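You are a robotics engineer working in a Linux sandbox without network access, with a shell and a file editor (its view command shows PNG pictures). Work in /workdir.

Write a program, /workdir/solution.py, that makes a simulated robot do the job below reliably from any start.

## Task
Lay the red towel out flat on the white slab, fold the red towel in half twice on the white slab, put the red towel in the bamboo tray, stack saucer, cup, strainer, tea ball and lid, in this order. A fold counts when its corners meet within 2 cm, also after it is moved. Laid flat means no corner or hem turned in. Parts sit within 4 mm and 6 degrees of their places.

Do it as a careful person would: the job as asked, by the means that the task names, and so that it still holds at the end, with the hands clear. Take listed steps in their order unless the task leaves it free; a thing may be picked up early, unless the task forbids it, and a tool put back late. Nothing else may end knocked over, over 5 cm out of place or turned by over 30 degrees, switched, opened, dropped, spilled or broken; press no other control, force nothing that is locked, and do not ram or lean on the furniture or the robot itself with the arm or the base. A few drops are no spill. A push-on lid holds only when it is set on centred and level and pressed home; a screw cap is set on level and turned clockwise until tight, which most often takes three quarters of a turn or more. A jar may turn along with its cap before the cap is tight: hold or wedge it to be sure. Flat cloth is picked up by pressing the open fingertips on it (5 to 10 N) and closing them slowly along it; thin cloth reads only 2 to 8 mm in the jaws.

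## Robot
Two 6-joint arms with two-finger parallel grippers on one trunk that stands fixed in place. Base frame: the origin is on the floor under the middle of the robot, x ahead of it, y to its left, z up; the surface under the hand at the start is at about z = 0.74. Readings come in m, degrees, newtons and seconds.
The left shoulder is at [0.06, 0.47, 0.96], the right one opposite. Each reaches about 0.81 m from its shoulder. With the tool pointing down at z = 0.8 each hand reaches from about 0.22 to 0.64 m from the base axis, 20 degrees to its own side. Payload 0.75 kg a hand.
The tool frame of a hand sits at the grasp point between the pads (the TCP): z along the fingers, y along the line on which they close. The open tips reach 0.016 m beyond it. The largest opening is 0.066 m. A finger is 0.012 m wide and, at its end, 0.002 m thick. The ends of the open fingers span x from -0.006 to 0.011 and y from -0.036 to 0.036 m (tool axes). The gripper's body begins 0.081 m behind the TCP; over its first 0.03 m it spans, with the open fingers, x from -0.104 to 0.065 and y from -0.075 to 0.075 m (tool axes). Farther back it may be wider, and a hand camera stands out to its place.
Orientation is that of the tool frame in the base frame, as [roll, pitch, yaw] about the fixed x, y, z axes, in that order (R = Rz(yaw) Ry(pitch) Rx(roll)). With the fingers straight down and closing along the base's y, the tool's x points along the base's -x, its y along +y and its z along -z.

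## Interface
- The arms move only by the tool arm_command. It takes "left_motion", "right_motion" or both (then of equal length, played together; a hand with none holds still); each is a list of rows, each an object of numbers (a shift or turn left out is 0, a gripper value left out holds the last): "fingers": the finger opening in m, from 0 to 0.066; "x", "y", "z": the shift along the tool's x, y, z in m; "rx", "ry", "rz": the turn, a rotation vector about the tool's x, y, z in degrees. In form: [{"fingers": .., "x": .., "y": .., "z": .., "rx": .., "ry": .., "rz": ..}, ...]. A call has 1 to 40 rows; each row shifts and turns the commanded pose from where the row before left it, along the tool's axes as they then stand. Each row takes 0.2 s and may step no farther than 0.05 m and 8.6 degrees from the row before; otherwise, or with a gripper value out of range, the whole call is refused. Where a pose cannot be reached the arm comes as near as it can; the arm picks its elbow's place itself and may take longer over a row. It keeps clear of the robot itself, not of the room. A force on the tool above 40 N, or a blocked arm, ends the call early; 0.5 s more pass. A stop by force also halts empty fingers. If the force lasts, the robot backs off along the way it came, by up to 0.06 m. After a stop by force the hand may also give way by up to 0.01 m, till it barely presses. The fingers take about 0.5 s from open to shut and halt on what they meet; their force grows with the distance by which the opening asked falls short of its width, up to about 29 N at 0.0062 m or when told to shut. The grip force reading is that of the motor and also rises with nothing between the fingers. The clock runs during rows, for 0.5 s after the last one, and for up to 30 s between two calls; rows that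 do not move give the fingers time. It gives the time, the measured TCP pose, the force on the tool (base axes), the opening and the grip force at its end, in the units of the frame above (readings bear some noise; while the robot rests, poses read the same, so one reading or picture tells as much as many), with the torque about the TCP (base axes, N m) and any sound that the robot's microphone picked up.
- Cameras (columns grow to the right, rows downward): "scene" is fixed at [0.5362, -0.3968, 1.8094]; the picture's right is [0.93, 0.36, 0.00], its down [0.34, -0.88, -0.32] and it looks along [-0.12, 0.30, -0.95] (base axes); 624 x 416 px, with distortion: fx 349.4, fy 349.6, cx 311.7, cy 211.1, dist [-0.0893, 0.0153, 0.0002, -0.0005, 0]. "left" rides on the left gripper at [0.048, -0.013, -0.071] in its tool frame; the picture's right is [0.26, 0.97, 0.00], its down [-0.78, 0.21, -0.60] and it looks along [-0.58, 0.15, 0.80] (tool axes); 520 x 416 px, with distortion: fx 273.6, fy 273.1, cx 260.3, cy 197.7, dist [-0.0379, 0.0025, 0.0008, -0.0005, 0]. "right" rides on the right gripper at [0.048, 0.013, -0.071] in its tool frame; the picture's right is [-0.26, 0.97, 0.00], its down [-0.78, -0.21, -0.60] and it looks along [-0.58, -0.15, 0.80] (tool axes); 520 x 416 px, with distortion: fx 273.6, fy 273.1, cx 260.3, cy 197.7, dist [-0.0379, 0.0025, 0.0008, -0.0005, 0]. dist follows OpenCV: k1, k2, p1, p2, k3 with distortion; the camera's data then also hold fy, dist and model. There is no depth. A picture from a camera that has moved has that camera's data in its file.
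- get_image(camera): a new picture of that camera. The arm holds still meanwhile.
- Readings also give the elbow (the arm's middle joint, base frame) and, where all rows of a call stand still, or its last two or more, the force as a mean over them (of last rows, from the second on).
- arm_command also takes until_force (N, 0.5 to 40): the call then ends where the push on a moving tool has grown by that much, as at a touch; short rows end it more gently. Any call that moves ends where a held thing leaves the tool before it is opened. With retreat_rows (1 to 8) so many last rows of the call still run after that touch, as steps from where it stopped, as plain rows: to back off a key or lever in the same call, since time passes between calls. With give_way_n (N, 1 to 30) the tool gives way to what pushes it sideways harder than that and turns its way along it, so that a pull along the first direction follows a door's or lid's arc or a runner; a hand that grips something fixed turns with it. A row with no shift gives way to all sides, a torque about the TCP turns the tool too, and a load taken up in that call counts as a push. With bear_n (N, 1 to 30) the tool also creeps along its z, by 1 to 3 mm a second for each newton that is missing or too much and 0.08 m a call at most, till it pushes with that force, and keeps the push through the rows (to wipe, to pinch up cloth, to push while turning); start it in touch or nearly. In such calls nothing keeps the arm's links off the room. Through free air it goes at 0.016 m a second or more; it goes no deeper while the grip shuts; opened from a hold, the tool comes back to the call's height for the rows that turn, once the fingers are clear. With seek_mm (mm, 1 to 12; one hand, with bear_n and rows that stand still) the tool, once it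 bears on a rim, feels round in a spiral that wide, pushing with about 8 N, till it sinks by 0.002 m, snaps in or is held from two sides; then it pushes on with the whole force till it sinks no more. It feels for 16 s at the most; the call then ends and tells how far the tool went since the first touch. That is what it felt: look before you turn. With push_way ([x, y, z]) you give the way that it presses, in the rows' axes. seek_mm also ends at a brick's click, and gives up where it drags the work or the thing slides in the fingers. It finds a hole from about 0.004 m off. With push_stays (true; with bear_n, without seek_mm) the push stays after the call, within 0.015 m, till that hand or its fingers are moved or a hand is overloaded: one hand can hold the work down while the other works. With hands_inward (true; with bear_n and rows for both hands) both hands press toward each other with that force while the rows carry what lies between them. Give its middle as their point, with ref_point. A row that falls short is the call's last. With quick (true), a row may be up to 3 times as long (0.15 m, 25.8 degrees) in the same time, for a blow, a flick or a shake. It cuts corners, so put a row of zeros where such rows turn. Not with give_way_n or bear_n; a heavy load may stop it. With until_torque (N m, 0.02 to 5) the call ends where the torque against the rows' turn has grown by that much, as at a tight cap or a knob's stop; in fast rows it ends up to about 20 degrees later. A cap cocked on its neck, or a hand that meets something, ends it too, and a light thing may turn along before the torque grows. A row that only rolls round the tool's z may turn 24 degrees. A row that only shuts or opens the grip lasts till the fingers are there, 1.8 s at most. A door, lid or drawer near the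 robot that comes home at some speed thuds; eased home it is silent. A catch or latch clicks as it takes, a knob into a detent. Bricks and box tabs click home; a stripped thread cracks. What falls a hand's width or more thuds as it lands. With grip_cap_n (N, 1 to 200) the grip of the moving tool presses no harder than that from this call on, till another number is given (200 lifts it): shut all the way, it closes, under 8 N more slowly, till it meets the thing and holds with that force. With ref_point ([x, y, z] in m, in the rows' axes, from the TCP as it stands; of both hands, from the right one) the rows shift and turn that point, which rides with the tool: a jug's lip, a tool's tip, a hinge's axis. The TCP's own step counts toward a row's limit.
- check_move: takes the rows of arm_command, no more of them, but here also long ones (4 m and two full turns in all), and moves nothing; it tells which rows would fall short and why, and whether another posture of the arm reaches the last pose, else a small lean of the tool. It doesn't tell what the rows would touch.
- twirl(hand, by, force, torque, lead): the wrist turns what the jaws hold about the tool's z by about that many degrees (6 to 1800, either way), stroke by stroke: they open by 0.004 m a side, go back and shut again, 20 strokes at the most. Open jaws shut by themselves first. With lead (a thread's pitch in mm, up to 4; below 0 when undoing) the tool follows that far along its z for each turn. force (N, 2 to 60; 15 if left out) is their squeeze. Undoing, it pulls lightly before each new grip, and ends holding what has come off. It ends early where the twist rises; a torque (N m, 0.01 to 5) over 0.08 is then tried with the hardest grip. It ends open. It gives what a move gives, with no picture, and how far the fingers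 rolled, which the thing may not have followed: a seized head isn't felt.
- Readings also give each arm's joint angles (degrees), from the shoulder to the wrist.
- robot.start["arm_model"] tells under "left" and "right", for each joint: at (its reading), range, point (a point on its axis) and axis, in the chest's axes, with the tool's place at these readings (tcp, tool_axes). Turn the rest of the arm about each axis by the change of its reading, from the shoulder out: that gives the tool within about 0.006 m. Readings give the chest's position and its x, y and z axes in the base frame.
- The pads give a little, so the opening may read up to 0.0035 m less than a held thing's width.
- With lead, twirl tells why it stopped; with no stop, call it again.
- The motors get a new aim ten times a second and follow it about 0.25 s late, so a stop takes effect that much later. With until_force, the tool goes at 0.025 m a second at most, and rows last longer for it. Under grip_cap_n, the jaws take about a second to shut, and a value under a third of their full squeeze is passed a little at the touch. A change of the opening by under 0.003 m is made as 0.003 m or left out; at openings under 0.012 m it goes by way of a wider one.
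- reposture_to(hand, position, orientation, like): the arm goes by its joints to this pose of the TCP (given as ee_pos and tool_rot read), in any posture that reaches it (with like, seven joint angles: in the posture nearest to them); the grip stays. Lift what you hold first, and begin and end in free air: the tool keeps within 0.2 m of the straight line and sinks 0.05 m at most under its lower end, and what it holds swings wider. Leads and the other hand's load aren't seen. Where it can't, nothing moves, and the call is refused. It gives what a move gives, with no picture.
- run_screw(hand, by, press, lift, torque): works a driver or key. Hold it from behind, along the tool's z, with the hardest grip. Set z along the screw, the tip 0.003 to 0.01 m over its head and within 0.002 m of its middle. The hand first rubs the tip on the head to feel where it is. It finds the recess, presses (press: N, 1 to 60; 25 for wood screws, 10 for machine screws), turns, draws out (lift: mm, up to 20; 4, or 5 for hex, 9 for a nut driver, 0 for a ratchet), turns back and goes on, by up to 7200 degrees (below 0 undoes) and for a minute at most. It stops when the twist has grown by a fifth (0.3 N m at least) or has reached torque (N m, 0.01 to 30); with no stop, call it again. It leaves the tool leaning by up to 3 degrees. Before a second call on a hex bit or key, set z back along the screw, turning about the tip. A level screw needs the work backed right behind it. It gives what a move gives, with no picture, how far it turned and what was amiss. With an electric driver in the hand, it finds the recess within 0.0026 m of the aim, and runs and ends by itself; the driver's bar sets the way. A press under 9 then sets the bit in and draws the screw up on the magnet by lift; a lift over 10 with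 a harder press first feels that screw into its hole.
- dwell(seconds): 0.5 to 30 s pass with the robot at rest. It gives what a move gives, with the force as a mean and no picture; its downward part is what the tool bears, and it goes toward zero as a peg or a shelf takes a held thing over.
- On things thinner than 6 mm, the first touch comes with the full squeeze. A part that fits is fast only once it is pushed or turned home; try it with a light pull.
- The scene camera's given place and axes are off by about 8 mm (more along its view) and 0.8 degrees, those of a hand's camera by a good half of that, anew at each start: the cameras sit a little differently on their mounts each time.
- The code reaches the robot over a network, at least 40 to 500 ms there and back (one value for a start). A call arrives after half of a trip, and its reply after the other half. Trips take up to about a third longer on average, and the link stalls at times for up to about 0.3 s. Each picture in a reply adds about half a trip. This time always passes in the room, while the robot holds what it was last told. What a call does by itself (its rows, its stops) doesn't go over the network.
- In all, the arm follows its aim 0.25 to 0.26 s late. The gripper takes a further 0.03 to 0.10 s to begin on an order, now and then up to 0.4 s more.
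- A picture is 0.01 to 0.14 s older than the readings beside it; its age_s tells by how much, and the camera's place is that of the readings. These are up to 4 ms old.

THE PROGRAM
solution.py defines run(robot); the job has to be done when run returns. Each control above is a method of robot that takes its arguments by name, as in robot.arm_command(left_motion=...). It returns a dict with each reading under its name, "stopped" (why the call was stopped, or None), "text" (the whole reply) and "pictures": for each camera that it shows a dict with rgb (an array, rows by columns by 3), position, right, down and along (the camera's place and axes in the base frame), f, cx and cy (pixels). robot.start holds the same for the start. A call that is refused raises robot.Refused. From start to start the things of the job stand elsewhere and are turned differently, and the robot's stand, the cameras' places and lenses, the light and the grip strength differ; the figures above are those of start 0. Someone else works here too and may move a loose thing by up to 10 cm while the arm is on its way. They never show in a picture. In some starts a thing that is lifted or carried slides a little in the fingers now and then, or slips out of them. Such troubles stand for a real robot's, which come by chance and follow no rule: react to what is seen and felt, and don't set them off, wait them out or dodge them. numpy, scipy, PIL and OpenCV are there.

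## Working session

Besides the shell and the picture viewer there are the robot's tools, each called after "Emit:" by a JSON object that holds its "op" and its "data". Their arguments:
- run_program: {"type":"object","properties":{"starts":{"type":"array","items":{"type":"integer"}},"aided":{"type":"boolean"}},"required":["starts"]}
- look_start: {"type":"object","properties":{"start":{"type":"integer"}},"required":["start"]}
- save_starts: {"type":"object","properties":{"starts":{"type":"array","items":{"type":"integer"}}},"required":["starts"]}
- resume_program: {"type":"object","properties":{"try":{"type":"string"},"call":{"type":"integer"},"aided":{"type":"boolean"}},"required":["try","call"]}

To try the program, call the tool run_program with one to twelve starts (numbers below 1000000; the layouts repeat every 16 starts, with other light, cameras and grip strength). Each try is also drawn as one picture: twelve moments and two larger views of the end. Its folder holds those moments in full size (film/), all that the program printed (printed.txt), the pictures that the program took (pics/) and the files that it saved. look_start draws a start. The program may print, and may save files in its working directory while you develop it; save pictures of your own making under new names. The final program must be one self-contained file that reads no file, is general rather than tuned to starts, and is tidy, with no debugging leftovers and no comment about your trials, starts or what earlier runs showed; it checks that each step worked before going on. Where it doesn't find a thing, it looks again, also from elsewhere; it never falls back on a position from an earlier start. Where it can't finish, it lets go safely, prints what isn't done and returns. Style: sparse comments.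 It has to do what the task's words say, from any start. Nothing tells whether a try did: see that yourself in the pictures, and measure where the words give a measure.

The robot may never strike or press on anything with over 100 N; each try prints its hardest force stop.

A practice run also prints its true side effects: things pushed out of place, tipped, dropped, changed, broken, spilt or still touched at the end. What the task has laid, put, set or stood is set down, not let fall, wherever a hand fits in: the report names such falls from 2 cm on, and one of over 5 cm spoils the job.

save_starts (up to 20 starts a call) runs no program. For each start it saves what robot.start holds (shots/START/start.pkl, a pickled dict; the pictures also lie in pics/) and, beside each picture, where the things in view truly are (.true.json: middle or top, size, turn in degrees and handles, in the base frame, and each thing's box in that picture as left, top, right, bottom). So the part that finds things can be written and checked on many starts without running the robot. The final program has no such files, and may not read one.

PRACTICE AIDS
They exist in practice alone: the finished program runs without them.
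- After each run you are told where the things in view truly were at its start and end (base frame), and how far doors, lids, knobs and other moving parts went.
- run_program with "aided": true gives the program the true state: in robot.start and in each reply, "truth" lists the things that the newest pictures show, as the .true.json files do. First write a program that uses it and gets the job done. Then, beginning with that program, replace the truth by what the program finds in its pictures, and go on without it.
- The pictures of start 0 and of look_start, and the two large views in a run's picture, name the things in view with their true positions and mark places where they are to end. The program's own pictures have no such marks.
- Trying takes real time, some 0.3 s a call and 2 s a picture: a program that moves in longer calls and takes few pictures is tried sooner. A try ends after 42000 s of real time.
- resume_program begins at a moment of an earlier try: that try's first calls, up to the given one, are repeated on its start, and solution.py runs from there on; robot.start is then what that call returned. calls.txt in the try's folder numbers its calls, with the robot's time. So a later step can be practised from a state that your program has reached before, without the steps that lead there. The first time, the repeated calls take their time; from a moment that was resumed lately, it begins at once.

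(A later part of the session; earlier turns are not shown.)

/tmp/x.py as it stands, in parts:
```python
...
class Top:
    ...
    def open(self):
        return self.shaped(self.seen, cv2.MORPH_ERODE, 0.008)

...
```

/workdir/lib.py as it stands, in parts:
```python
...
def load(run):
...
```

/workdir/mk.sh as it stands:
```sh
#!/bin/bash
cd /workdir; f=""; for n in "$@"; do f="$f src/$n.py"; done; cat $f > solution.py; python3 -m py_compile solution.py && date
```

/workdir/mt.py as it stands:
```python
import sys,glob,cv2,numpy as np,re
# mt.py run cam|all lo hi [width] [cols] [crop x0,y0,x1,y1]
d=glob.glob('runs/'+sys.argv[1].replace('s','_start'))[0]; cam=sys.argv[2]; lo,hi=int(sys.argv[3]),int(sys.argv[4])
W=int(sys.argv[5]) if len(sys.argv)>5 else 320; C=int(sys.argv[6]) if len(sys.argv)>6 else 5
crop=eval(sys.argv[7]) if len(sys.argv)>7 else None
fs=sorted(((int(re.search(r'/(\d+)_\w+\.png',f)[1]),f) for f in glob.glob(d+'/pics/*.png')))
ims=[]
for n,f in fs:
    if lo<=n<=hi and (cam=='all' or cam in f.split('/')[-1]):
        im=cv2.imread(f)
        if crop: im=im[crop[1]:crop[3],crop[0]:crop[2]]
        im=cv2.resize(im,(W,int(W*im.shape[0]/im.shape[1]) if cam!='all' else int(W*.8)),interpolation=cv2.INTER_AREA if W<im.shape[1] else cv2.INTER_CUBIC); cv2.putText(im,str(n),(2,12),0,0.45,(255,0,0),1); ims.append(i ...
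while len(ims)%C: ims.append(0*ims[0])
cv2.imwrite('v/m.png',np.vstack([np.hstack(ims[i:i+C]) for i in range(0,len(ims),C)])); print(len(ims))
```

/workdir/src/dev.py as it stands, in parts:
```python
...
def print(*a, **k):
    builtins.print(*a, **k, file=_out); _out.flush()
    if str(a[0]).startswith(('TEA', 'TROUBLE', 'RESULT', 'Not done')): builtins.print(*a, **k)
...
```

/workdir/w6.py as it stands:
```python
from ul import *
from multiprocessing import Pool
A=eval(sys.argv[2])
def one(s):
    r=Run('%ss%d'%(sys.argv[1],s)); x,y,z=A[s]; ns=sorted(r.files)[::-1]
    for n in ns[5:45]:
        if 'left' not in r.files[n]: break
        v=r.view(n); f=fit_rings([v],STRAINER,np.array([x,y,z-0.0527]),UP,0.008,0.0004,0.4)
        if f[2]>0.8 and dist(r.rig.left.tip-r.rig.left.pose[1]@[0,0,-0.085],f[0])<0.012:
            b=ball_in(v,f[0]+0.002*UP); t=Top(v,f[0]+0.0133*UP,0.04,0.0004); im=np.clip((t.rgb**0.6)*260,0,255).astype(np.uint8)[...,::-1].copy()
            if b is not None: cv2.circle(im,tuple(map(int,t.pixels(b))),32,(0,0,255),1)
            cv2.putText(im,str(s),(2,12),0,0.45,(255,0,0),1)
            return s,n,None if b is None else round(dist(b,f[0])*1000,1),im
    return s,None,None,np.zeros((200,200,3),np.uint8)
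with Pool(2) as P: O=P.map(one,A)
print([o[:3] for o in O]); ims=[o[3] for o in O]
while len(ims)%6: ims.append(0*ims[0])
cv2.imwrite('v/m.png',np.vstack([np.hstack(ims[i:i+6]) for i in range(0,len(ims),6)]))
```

```bash
cd /workdir && python3 mt.py 204s231 left 368 387 480 4; sed -n 9,45p src/parts.py; ls runs/204_start231/pics | grep -E "^3[78]" | tr '\n' ' '; ls runs/204_start231 runs/204_start231/film; sed -n 226,307p src/base.py
```

```text
8
class Part:
    """A round thing. Its rings are (radius, height over the foot, thickness, side on which green lies: 1 inside, -1 outside, 0 any).

    grip is (width, height, how far the fingertips go past it, force); seat is the foot's height over that of the part it stands in."""

    def __init__(self, name, radius, height, rings, grip=None, base=None, seat=0.0):
        self.name, self.radius, self.height, self.rings = name, radius, height, np.array(rings)
        self.grip, self.base, self.seat = grip, base, seat
        self.foot, self.home, self.axis, self.placed, self.deeper = None, None, UP, False, 0.0


def tea_set():
    saucer = Part('saucer', 0.051, 0.0145, [(0.0504, 0.0145, 0.003, 1), (0.0272, 0.012, 0, 0)])
    cup = Part('cup', 0.031, 0.066, [(0.0273, 0.066, 0, -1), (0.031, 0.066, 0, 0)], (0.062, 0.06, 0.012, 22), saucer, 0.005)
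    strainer = Part('strainer', 0.0314, 0.043, [(0.0314, 0.043, 0.002, 0), (0.0231, 0.043, 0, 0)], (0.0628, 0.042, 0.012, 12), cup, 0.0255)
    ball = Part('tea ball', 0.013, 0.026, [(0.0123, 0.0113, 0, 0)], (0.026, 0.0113, 0.004, 6), strainer, 0.002)
    lid = Part('lid', 0.032, 0.033, [(0.0322, 0.01, 0.003, 0), (0.0083, 0.031, 0, 0)], (0.017, 0.024, 0.007, 22), strainer, 0.036)
    return saucer, cup, strainer, ball, lid


PARTS = SAUCER, CUP, STRAINER, BALL, LID = tea_set()
BODIES = {CUP: (0.0287, 0.031), STRAINER: (0.0212, 0.024)}      # radius at the foot and under the rim, of parts that can tip over


def greenness(rgb):
    r, g, b = np.moveaxis(rgb, -1, 0)
    return (g - np.maximum(r, b)) / (g + 0.1)


def likeness(top, part):
    """How much the surroundings of each point look like this part from above, and how much of them is seen."""
    def mean(image, inner, outer):
        r = np.hypot(*np.mgrid[-32:33, -32:33]) * top.step
        kernel = ((r >= inner) & (r <= outer)).astype(np.float32)
        total, area = (cv2.filter2D((m * top.seen).astype(np.float32), -1, kernel / kernel.sum(), borderType=cv2.BORDER_CONSTANT) for m in (image, 1))
        return np.maximum(total, 0) / np.maximum(area, 0.2)

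370_left.json 370_left.png 372_left.json 372_left.png 374_left.json 374_left.png 376_left.json 376_left.png 378_left.json 378_left.png 387_left.json 387_left.png 389_left.json 389_left.png runs/204_start231:
calls.txt
film
film.png
pics
printed.txt
solution.py

runs/204_start231/film:
00_0s.png
01_48s.png
02_114s.png
03_194s.png
04_259s.png
05_327s.png
06_451s.png
07_546s.png
08_637s.png
09_768s.png
10_1000s.png
11_1193s.png
        """tracks: hand -> [(joints, opening)], one a row. True if all rows were played."""
        rows, longest = {h: [] for h in tracks}, np.array([0.045, 7.8]) * (3.28 if options.get('quick') else 1)
        if min(self.spacing(dict(zip(tracks, steps))) for steps in zip(*tracks.values())) < min(self.spacing({}) - 0.004, 0):
            raise Trouble('the hands would meet')
        for steps in zip(*tracks.values()):
            before = {h: h.order for h in tracks}
            moves = {h: h.order_for(aim, gain) - before[h] for h, (aim, _) in zip(tracks, steps)}
            for n in range(1, 200):
                parts = [[h.row(before[h] + moves[h] * k / n, before[h] + moves[h] * (k + 1) / n) for k in range(n)] for h in tracks]
                if np.all(np.linalg.norm(np.reshape(parts, (-1, 2, 3)), axis=2) < longest):
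                    break
            for h, own, (_, opening) in zip(tracks, parts, steps):
                grip = {} if opening is None else {'fingers': float(np.clip(opening, 0, OPEN))}
                rows[h] += [dict(zip(('x', 'y', 'z', 'rx', 'ry', 'rz'), row), **grip) for row in own]
        played = all(self.command(**{h.name + '_motion': r[k:k + 40] for h, r in rows.items()}, **options) for k in range(0, len(rows[h]), 40))
        for h in tracks:
            if not played:
                h.order = h.aim = h.slack = h.q
            elif free:
                h.order, h.slack = h.order + h.q - h.slack, h.q
        return played

    def go(self, goals, step=0.03, turn=6.0, rest=0, press=0.0, slant=0.0, **options):
        """goals: hand -> (tip, rotation, opening) or a list of such; None keeps a value. The hands move together."""
        goals = {h: g if isinstance(g, list) else [g] for h, g in goals.items()}
        tracks = {h: [] for h in goals}
        now = {h: h.goal for h in goals}
        for k in range(len(next(iter(goals.values())))):
            legs, n = {}, 1
            for h, g in goals.items():
                tip, R, opening = (tuple(g[k]) + (None, None))[:3]
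                tip, R = now[h][0] if tip is None else np.asarray(tip, float), now[h][1] if R is None else R
                legs[h] = (*now[h], tip, turn_between(now[h][1], R), opening)
                n = max(n, np.linalg.norm(tip - now[h][0]) / step, np.degrees(np.linalg.norm(legs[h][3])) / turn)
                now[h] = (tip, R)
            n = int(np.ceil(n - 1e-6))
            for h, (a, Ra, b, w, opening) in legs.items():
                for i in range(1, n + 1):
                    near, tip = (tracks[h][-1][0] if tracks[h] else h.aim) + h.offset, a + (b - a) * i / n
                    q = h.inverse(tip, h.ease(tip, Ra @ turned(w * i / n), 0), near)
                    tracks[h].append((q - h.offset, opening))
        if press:
            tracks, options['free'] = {h: [(h.pushing(q, press * (slant - UP)), opening) for q, opening in t] for h, t in tracks.items()}, False
        return self.send({h: t + [t[-1]] * rest for h, t in tracks.items()}, **options)

    def settle(self, hands, within=0.0015, tries=3, height=None):
        """Repeats the last aim till the fingertips are there, within that much aside and that height."""
        for _ in range(tries):
            off = [h for h in hands if dist(h.tip, h.goal[0]) > within or abs(h.tip[2] - h.goal[0][2]) > (height or within)]
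            if off:
                self.send({h: [(h.aim, None)] * 2 for h in off}, gain=0.5)

    def fingers(self, hands, opening, **options):
        """Moves only the fingers, and waits till they stand."""
        for _ in range(6):
            before = [h.gap for h in hands]
            self.command(**{h.name + '_motion': [{'fingers': float(opening)}] for h in hands}, **options)
            if all(abs(h.gap - gap) < 0.0004 or abs(h.gap - opening) < 0.001 for h, gap in zip(hands, before)):
                break

    def picture(self, camera):
        return self.robot.get_image(camera=camera)['pictures'][camera]

    def look(self, hand=None):
        return self.place(View(self.picture(hand.name if hand else 'scene'), hand))

    def place(self, view):
        hand = view.hand
        if self.scene is None:
            return view
        view.white = self.white[hand]
        view.clear = np.ones(view.rgb.shape[:2], np.uint8)
        if hand:
            _, _, tcp, R = hand.links(hand.q + hand.offset)
            view.p, view.R = tcp + R @ hand.mount[0], R @ hand.mount[1]
            if hand.gap > 0.02:
                view.clear[hand.fingers] = 0
            else:
                cv2.fillConvexPoly(view.clear, cv2.convexHull(view.pixels(tcp + SHUT_FINGERS @ R.T).astype(np.int32)), 0)
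        else:
            view.p, view.R = self.scene
        return view
```

View /workdir/v/m.png

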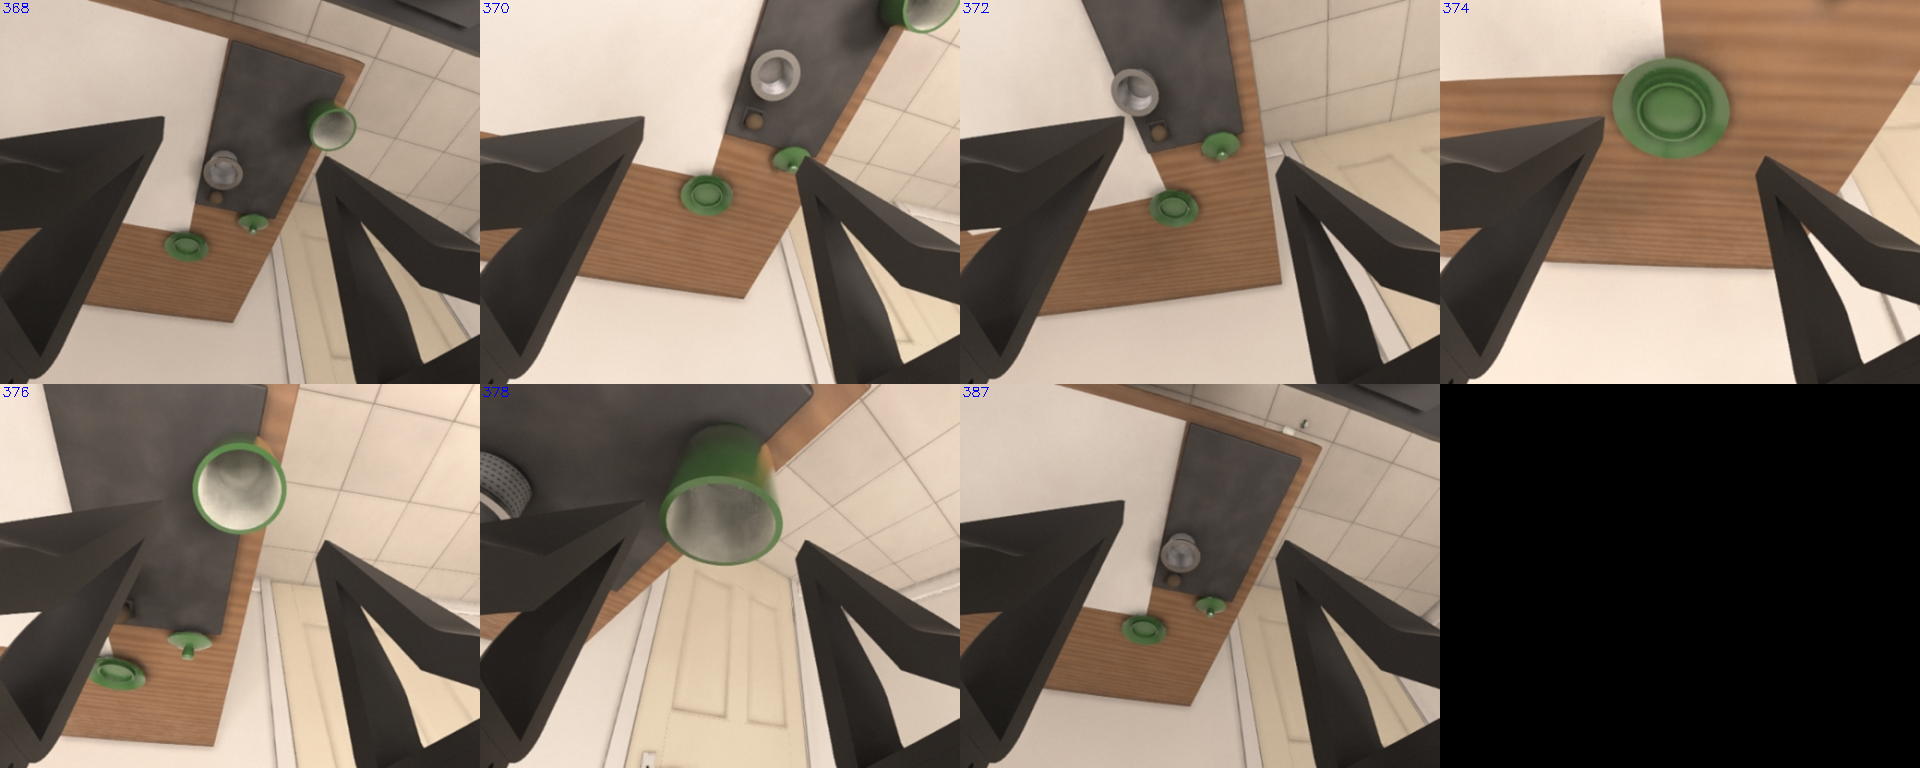

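```bash
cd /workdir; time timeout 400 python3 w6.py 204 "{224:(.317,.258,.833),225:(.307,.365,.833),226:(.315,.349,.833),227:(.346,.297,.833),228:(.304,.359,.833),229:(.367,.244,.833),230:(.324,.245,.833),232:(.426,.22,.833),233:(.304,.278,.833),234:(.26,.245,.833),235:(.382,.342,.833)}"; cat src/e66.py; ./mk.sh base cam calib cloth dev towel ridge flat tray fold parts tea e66
```

```text
[(224, 503, 1.0), (225, 853, 3.0), (226, 488, 0.5), (227, 1505, 3.0), (228, 452, 1.0), (229, 1600, 2.0), (230, 1517, 1.5), (232, 672, 3.0), (233, 498, 2.5), (234, 784, 0.0), (235, 726, 2.0)]

_o = overview
def overview(rig, height=0.001, hand=None):
    t = _o(rig, height, hand)
    if hand is not rig.left: t.seen[:] = False
    return t
def run(robot):
    dog = threading.Timer(min(1100, 1e6 * float(open('/workdir/dog.txt').read())), lambda: (save(start=robot.start, start0=rig.start0, state=keep(rig)), os._exit(3))); dog.daemon = True; dog.start()
    rig = Rig(robot); rig.start0 = robot.start
    try:
        survey(rig); print('towel', stand_back(rig).points.mean(0), rig.border); stack(rig); tea_report(rig)
    except Trouble as e: print('TROUBLE', e)
    finally: save(start=robot.start, start0=rig.start0, state=keep(rig))
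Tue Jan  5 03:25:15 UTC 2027
real	0m15.431s
user	0m28.794s
sys	0m0.408s
```

View /workdir/v/m.png

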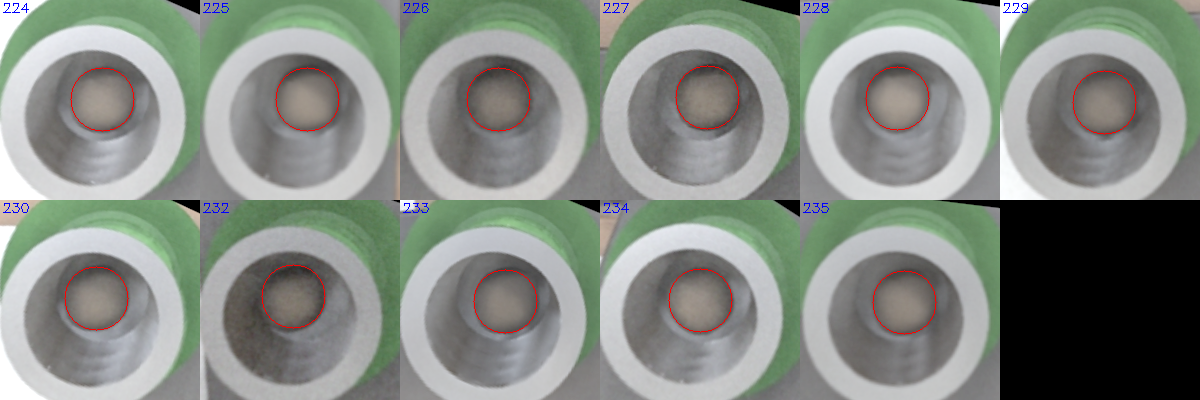

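Emit:
{"op": "run_program", "data": {"starts": [231,227,234], "aided": true}}

```text
start 231: the program ran to its end; ended at 219 s after 118 calls; force stops 0; side effects: tea cup broken; picture: runs/206_start231/film.png
truly, at the start (base frame, m): red towel middle [0.567, 0.102, 0.761], its own corners [[0.609, 0.216, 0.742], [0.519, 0.11, 0.741], [0.555, -0.01, 0.741], [0.668, 0.121, 0.741]], 25% lying open; white slab top [0.448, 0.03, 0.74], turned -90.0 degrees; towel tray top [0.386, -0.348, 0.746], turned -88.0 degrees; green saucer middle [0.681, 0.282, 0.747], turned -93.0 degrees; green tea cup middle [0.311, 0.442, 0.783], turned 166.0 degrees; tea strainer middle [0.433, 0.316, 0.771], turned 85.0 degrees; pressed tea ball middle [0.51, 0.318, 0.762], turned -92.0 degrees; green cup lid middle [0.565, 0.407, 0.762], turned -7.0 degrees; tea board middle [0.399, 0.367, 0.747], turned -91.0 degrees; bamboo tray middle [0.386, -0.348, 0.751], turned -88.0 degrees
truly, at the end (base frame, m): red towel middle [0.567, 0.102, 0.761], its own corners [[0.609, 0.216, 0.742], [0.519, 0.11, 0.741], [0.555, -0.01, 0.741], [0.668, 0.121, 0.741]], 25% lying open; white slab top [0.448, 0.03, 0.74], turned -90.0 degrees; towel tray top [0.386, -0.348, 0.746], turned -88.0 degrees; green saucer middle [0.681, 0.282, 0.747], turned -93.0 degrees; tea strainer middle [0.433, 0.316, 0.771], turned 85.0 degrees; pressed tea ball middle [0.51, 0.318, 0.762], turned -92.0 degrees; green cup lid middle [0.565, 0.407, 0.762], turned -7.0 degrees; tea board middle [0.399, 0.367, 0.747], turned -91.0 degrees; bamboo tray middle [0.386, -0.348, 0.751], turned -88.0 degrees
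TROUBLE the cup was not found

start 227: the program ran to its end; ended at 245 s after 147 calls; force stops 0; side effects: none; picture: runs/206_start227/film.png
truly, at the start (base frame, m): red towel middle [0.507, 0.098, 0.762], its own corners [[0.529, 0.206, 0.741], [0.463, 0.086, 0.741], [0.537, -0.018, 0.741], [0.594, 0.16, 0.741]], 22% lying open; white slab top [0.448, -0.02, 0.74], turned -90.0 degrees; towel tray top [0.44, -0.411, 0.746], turned -95.0 degrees; green saucer middle [0.344, 0.3, 0.757], turned -163.0 degrees; green tea cup middle [0.472, 0.353, 0.783], turned -87.0 degrees; tea strainer middle [0.499, 0.272, 0.771], turned 15.0 degrees; pressed tea ball middle [0.591, 0.264, 0.762], turned -89.0 degrees; green cup lid middle [0.711, 0.282, 0.756], turned -15.0 degrees; tea board middle [0.476, 0.307, 0.747], turned -87.0 degrees
truly, at the end (base frame, m): red towel middle [0.507, 0.098, 0.762], its own corners [[0.529, 0.206, 0.741], [0.463, 0.086, 0.741], [0.537, -0.018, 0.741], [0.594, 0.16, 0.741]], 22% lying open; white slab top [0.448, -0.02, 0.74], turned -90.0 degrees; towel tray top [0.44, -0.411, 0.746], turned -95.0 degrees; green saucer middle [0.344, 0.3, 0.757], turned -163.0 degrees; green tea cup middle [0.344, 0.299, 0.788], turned -103.0 degrees; green cup lid middle [0.343, 0.299, 0.833], turned 1.0 degrees; tea board middle [0.476, 0.307, 0.747], turned -87.0 degrees; bamboo tray middle [0.44, -0.411, 0.751], turned -95.0 degrees
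TEA [('1.0', '31'), ('1.0', '14'), ('1.0', '-8'), ('0.0', '31')] 244.1

start 234: the program ran to its end; ended at 242 s after 151 calls; force stops 0; side effects: none; picture: runs/206_start234/film.png
truly, at the start (base frame, m): red towel middle [0.554, 0.105, 0.76], its own corners [[0.548, 0.225, 0.74], [0.489, 0.09, 0.741], [0.607, 0.009, 0.741], [0.583, 0.228, 0.741]], 27% lying open; white slab top [0.448, -0.02, 0.74], turned -90.0 degrees; towel tray top [0.421, -0.305, 0.746], turned -81.0 degrees; green saucer middle [0.315, 0.262, 0.758], turned -87.0 degrees; green tea cup middle [0.4, 0.342, 0.783], turned -87.0 degrees; tea strainer middle [0.49, 0.325, 0.772], turned -34.0 degrees; pressed tea ball middle [0.52, 0.254, 0.763], turned -97.0 degrees; green cup lid middle [0.747, 0.298, 0.756], turned -51.0 degrees; tea board middle [0.405, 0.295, 0.748], turned -87.0 degrees; bamboo tray middle [0.421, -0.305, 0.751], turned -81.0 degrees
truly, at the end (base frame, m): red towel middle [0.554, 0.105, 0.76], its own corners [[0.548, 0.225, 0.74], [0.489, 0.089, 0.741], [0.607, 0.009, 0.741], [0.583, 0.228, 0.741]], 27% lying open; white slab top [0.448, -0.02, 0.74], turned -90.0 degrees; towel tray top [0.421, -0.305, 0.746], turned -81.0 degrees; green saucer middle [0.314, 0.262, 0.757], turned -87.0 degrees; green tea cup middle [0.314, 0.263, 0.788], turned -105.0 degrees; green cup lid middle [0.313, 0.264, 0.834], turned -58.0 degrees; tea board middle [0.405, 0.295, 0.748], turned -87.0 degrees; bamboo tray middle [0.421, -0.305, 0.751], turned -81.0 degrees
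TEA [('1.0', '31'), ('0.0', '15'), ('0.0', '-8'), ('1.4', '31')] 242.1
```

```bash
cd /workdir && cp old/final_v4.py solution.py; for s in 231 227 234; do echo "== $s"; cut -c1-190 runs/205_start$s/mine.txt | head -44; done
```

```text
== 231
== 227
== 234
cut: runs/205_start231/mine.txt: No such file or directory
cut: runs/205_start227/mine.txt: No such file or directory
cut: runs/205_start234/mine.txt: No such file or directory
```

```bash
cd /workdir && ls -d runs/205* ; for s in 231 227 234; do echo "== $s"; cut -c1-190 runs/206_start$s/mine.txt | head -22; done; head -60 runs/206_start231/calls.txt | tail -26 | tr '\n' ';'; python3 - <<'E'
import pickle
L=pickle.load(open('runs/206_start231/log.pkl','rb')); print(L.keys(), len(L['moves']))
print(L['moves'][20])
E
sed -n 1,60p src/dev.py; ls runs/204_start234/pics | grep "scene.png" | sed 's/_scene.png//' | tr '\n' ' '
```

```text
== 231
  [run #13 t=33] [[607, 217, 2], [517, 111, 1], [553, -9, 1], [666, 122, 1]] open 0.25 top 0.82
  [run #14 t=34] [[607, 217, 2], [517, 111, 1], [553, -9, 1], [666, 122, 1]] open 0.25 top 0.82
  [run #15 t=40] [[607, 217, 2], [517, 111, 1], [553, -9, 1], [666, 122, 1]] open 0.25 top 0.82
  [run #16 t=46] [[607, 217, 2], [517, 111, 1], [553, -9, 1], [666, 122, 1]] open 0.25 top 0.82
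towel [0.5946 0.1344 0.7433] 0.27125359557207135
cup 65.5
   at grip [-1.1 -0.9  0.4] gap 0.0604 20.9
   SLIP 0.0 [0.4426 0.3851 0.8613]
   spot cup [(array([0.592 , 0.32  , 0.7423]), 0.19709068536758423)]
   see cup [0.5845 0.3202 0.7423] tilt 0 support 0.15 T[ 9036.2  -450.2 60765. ] t76
   spot cup [(array([0.598 , 0.296 , 0.7423]), 0.23330332338809967)]
   see cup [0.586  0.3108 0.7423] tilt 0 support 0.10 T[ 9037.8  -459.6 60765. ] t76
   spot cup [(array([0.632 , 0.236 , 0.7423]), 0.2807158827781677)]
   lying [0.612  0.284  0.7723] [0.5484 0.305  0.7809] 0.0 0.54 T[ 9033.2  -465.4 60771.8] t76
   plan None
   spot cup [(array([0.59  , 0.312 , 0.7423]), 0.20842936635017395)]
   see cup [0.5837 0.3171 0.7423] tilt 0 support 0.14 T[ 9035.4  -453.4 60765. ] t76
   spot cup [(array([0.634 , 0.342 , 0.7523]), 0.25152164697647095)]
   see cup [0.6229 0.3493 0.7523] tilt 0 support 0.07 T[ 9074.7  -421.1 60775. ] t76
   spot cup [(array([0.596 , 0.302 , 0.7523]), 0.22943924367427826)]
   lying [0.612  0.278  0.7723] [0.6047 0.2827 0.7709] -93.0 0.48 T[ 9054.8  -520.6 60761.8] t76
   plan None
== 227
  [run #13 t=34] [[531, 206, 1], [465, 86, 1], [539, -18, 1], [596, 160, 1]] open 0.22 top 0.809
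  [run #14 t=37] [[531, 206, 1], [465, 86, 1], [539, -18, 1], [596, 160, 1]] open 0.22 top 0.809
  [run #15 t=42] [[531, 206, 1], [465, 86, 1], [539, -18, 1], [596, 160, 1]] open 0.22 top 0.809
  [run #16 t=49] [[531, 206, 1], [465, 86, 1], [539, -18, 1], [596, 160, 1]] open 0.22 top 0.809
towel [0.5366 0.1318 0.7437] 0.2160901383490571
cup 68.1
   at grip [0.7 0.5 0.2] gap 0.0594 19.1
   low [ 1.4 -0.2 -0.1] 1.0
   down [0.4 0.1 3.4] [ 1.4 -0.7 -5.6]
   see cup [0.3471 0.2991 0.7578] tilt 0 support 0.98 T[-0.4 -0.3  0.1] t0
   cup off [ 0.3 -0.8  5.8] 0.55
strainer 95.1
   at grip [ 1.1 -0.7  0.2] gap 0.0611 10.2
   see cup [0.3476 0.2988 0.7571] tilt 0 support 1.00 T[-0.  -0.6 -0.6] t0
   low [0. 0. 0.] nan
   down [ 0.3  0.5 13.3] [ 6.6 -3.7 -2.5]
   see strainer [0.3461 0.2998 0.7834] tilt 0 support 0.93 T[-0.6 -0.5  0.2] t0
tea ball 128.5
   at grip [0.9 0.1 1. ] gap 0.0252 3.5
   at grip [ 0.4 -0.8  0.1] gap 0.0253 4.4
   see strainer [0.346  0.2996 0.7828] tilt 0 support 0.98 T[ 0.4 -0.7 -0.4] t0
   held [-1.   0.6 -5.4] 26 0.0253
== 234
  [run #13 t=33] [[553, 223, 0], [493, 89, 1], [611, 7, 1], [588, 226, 1]] open 0.27 top 0.808
  [run #14 t=35] [[553, 223, 0], [493, 89, 1], [611, 7, 1], [588, 226, 1]] open 0.27 top 0.808
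  [run #15 t=40] [[553, 223, 0], [493, 89, 1], [611, 7, 1], [588, 226, 1]] open 0.27 top 0.808
  [run #16 t=47] [[553, 223, 0], [493, 89, 1], [611, 7, 1], [588, 226, 1]] open 0.27 top 0.808
towel [0.5964 0.1352 0.7427] 0.20274029859334897
cup 65.9
   at grip [-0.2  0.2 -1.6] gap 0.0604 20.3
   low [ 0.4 -0.1 -0.2] 1.0
   down [0.3 0.1 1.2] [-0.2  0.1  2.3]
   see cup [0.3191 0.2617 0.7573] tilt 0 support 0.96 T[ 0.2 -0.4  0.6] t0
   cup off [-0.8  0.3  5.7] 0.56
strainer 94.5
   at grip [ 1.1 -0.4 -0.5] gap 0.0587 9.9
   see cup [0.3191 0.2615 0.7566] tilt 0 support 0.95 T[ 0.2 -0.6 -0.1] t0
   low [ 0.4  0.2 -0.2] 0.83
   down [ 0.6 -0.1 13.6] [-5.3  4.1  0.7]
   see strainer [0.3202 0.2614 0.7827] tilt 0 support 0.90 T[ 0.2  0.4 -0.5] t0
tea ball 128.9
   at grip [ 0.6 -0.5  0.2] gap 0.0246 6.2
   at grip [-0.1  0.5 -0.1] gap 0.025 8.1
   see strainer [0.3198 0.2614 0.7823] tilt 0 support 0.97 T[-0.1  0.3 -0.9] t0
   held [-1.4  0.1 -7.7] 25 0.025
35 55.8 s get_image;36 58.8 s arm_command;37 59.0 s get_image;38 65.5 s arm_command;39 65.7 s get_image;40 70.2 s arm_command;41 70.4 s get_image;42 73.3 s arm_command;43 73.5 s get_image;44 75.5 s arm_command;45 76.6 s arm_command;46 78.2 s arm_command;47 79.2 s arm_command;48 80.2 s arm_command;49 81.5 s arm_command;50 84.4 s arm_command;51 88.5 s arm_command;52 88.7 s get_image;53 91.7 s arm_command;54 91.9 s get_image;55 94.9 s arm_command;56 95.1 s get_image;57 99.2 s arm_command;58 99.3 s get_image;59 101.1 s arm_command;60 101.3 s get_image;dict_keys(['pics', 'moves', 'start', 'start0', 'state']) 59
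{'left': {'aim': array([-0.3017277 , -0.09052508,  2.695127  ,  0.55457645,  0.35833232,
       -1.24646163]), 'goal': array([0.29321874, 0.43570307, 0.80050043]), 'order': array([-0.30608375, -0.07729408,  2.69982423,  0.5663153 ,  0.35429472,
       -1.25674323]), 'q': array([-0.30398935, -0.08951138,  2.69284292,  0.56195197,  0.35813444,
       -1.25412524]), 'F': array([ 1.1, -0.4,  4.7]), 'gap': 0.0659, 'moved': True, 'tip': array([0.29443803, 0.43521005, 0.80088863])}, 'right': {'aim': array([-0.13060172, -0.46806863,  2.06964491, -0.0403305 ,  1.53160123,
       -0.13498612]), 'goal': array([ 0.27, -0.5 ,  1.03]), 'order': array([-0.12780227, -0.43273416,  2.05861747, -0.0509454 ,  1.54306882,
       -0.13289697]), 'q': array([-0.12989666, -0.44495147,  2.06559879, -0.04658207,  1.53922909,
       -0.13551496]), 'F': array([-4.3, -0.5, -3.2]), 'gap': 0.0659, 'moved': False, 'tip': array([ 0.27068345, -0.50131403,  1.0263471 ])}, 'ok': True, 'stopped': None, 'clock': 75.5, 'text': "clock: 75.5\nleft_ee_pos: [0.2918, 0.4365, 0.815]\nleft_tool_rot: [-179.1, 17.0, -154.7]\nleft_ft_force: [1.1, -0.4, 4.7]\nleft_wrist_torque: [0.1, 0.14, 0.1]\nleft_finger_gap: 0.0659\nleft_grip_force: 0.1\nleft_joint angles: [17.3, -5.0, 0.0, 154.3, -32.2, 20.4, 71.8]\nleft_elbow: [0.092, 0.46, 1.2641]\nright_ee_pos: [0.2774, -0.5077, 1.0414]\nright_tool_rot: [-177.5, -1.4, -179.6]\nright_ft_force: [-4.3, -0.5, -3.2]\nright_wrist_torque: [0.09, -0.17, -0.04]\nright_finger_gap: 0.0659\nright_grip_force: 0.0\nright_joint angles: [-7.4, -25.5, 0.0, 118.5, -2.7, 88.1, -7.8]\nright_elbow: [-0.015, -0.4601, 1.2558]\nleft joints allow a turn about the tool's z of: [190.0, -100.0]\nchest position: [-0.0001, 0.0001, 0.9597]\nchest axes: [[1.0, 0.0, 0.0], [0.0, 1.0, 0.0], [0.0, 0.0, 1.0]]", 'n':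 6, 'o': {}}

import pickle
np.set_printoptions(precision=4, suppress=True, linewidth=200)
LOG, MOVES = [], []
def truth(rig, name='red towel', reply=None):
    for t in (reply or rig.last).get('truth') or []:
        if t['name'] == name: return t
import sys
_look = Rig.look
def look(self, hand=None, tag=None):
    if tag is None:
        f, names = sys._getframe(1), []
        while f and len(names) < 8:
            if not f.f_code.co_name.startswith('<'): names.append(f.f_code.co_name)
            f = f.f_back
        tag = next(n for n in names if n not in ('overview', 'stand_back', 'hover', 'see_end', 'look_past'))
    else: names = ['']
    v = _look(self, hand); LOG[-1].update(p=v.p, R=v.R, tag=tag, table=self.table)
    if names[0] == 'overview': tell(self, '%s #%d' % (tag, len(LOG) - 1))
    return v
Rig.look = look
def picture(self, cam):
    self.seen = self.robot.get_image(camera=cam); pic = self.seen['pictures'][cam]
    LOG.append(dict(tag='', cam=cam, pic=dict(pic, rgb=cv2.imencode('.jpg', pic['rgb'], [cv2.IMWRITE_JPEG_QUALITY, 93, cv2.IMWRITE_JPEG_SAMPLING_FACTOR, cv2.IMWRITE_JPEG_SAMPLING_FACTOR_444])[1]), truth=self.seen.get('truth'), q={h.name: h.q.copy() for h in self.hands}, gap={h.name: h.gap for h in self.hands}, off={h.name: h.offset.copy() for h in self.hands}, clock=self.last['clock'], call=len(MOVES)))
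    return pic
Rig.picture = picture
_send = Rig.send
def send(self, tracks, **o):
    n = len(next(iter(tracks.values())))
    least = min(space(*(h.balls(*h.forward((tracks[h][k][0] if h in tracks else h.q) + h.offset), (tracks[h][k][1] if h in tracks else None) or h.gap) for h in self.hands)) for k in range(n - 1, -1, -2))
    if least < 0.012: print('!! hands %.0f mm apart' % (least * 1000), self.last['clock'])
    ok = _send(self, tracks, **o)
    MOVES.append({h.name: dict(aim=h.aim.copy(), goal=h.goal[0], order=h.order.copy(), q=h.q.copy(), F=h.force.copy(), gap=h.gap, moved=h in tracks, tip=h.tip) for h in self.hands} | dict(ok=ok, stopped=self.last['stopped'], clock=self.last['clock'], text=self.last['text'], n=len(next(iter(tracks.values()))), o=o))
    if not ok and not o.get('until_force') and 'held thing' not in str(self.last['stopped']): print('!! call not played', self.last['clock'], self.last['stopped'], [l for l in self.last['text'].split('\n') if 'short' in l])
    return ok
Rig.send = send
def state(rig, tag, h=None):
    s = '%-8s t=%.0f ' % (tag, rig.last['clock'])
    for k in ([h] if h else rig.hands):
        s += '%s %s gap %.4f F %s | ' % (k.name[0], k.tip, k.gap, k.force)
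    print(s)
def towel(rig, tag, show=True):
    rig.look(None, tag)
    t = truth(rig, reply=rig.seen)
    if t and show: print('  towel', tag, t['own_corners'], t['lies_open'], t['top_z'], {k: v for k, v in t.items() if k not in ('name', 'centre', 'corners', 'own_corners', 'lies_open', 'top_z', 'box')} or '')
    return t
def save(**extra):
    pickle.dump(dict(pics=LOG, moves=MOVES, **extra), open('log.pkl', 'wb'))

def mine(rig, p):
    s = np.array(truth(rig, 'white slab', rig.start0)['top'])
    return (np.array(p) - s) @ about_z(rig.slab_yaw).T + rig.slab
def corners_now(rig, tag, show=True):
    t = towel(rig, tag, False); c = mine(rig, t['own_corners'])
    if show: print('  towel', tag, (c * 1000).round().astype(int).tolist(), t['lies_open'], t['top_z'])
    return c
def keep(rig):
    return dict(border=rig.border, table=rig.table, slab=rig.slab, slab_yaw=rig.slab_yaw, scene=rig.scene, hands={h.name: (h.offset, h.shift, h.mount, getattr(h, "fingers", None)) for h in rig.hands},
                white={h.name if h else 'scene': w for h, w in rig.white.items()})
def resume(rig, run):
000 002 024 036 041 142 167 174 182 189 196 210 218 225 242 249 256 302 309 330 333 337 391 413 420 427 434 492 499 512 519 532 539 553 560 572 579 594 601 614 621 641 655 660 675 687 ls: cannot access 'runs/205*': No such file or directory
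```

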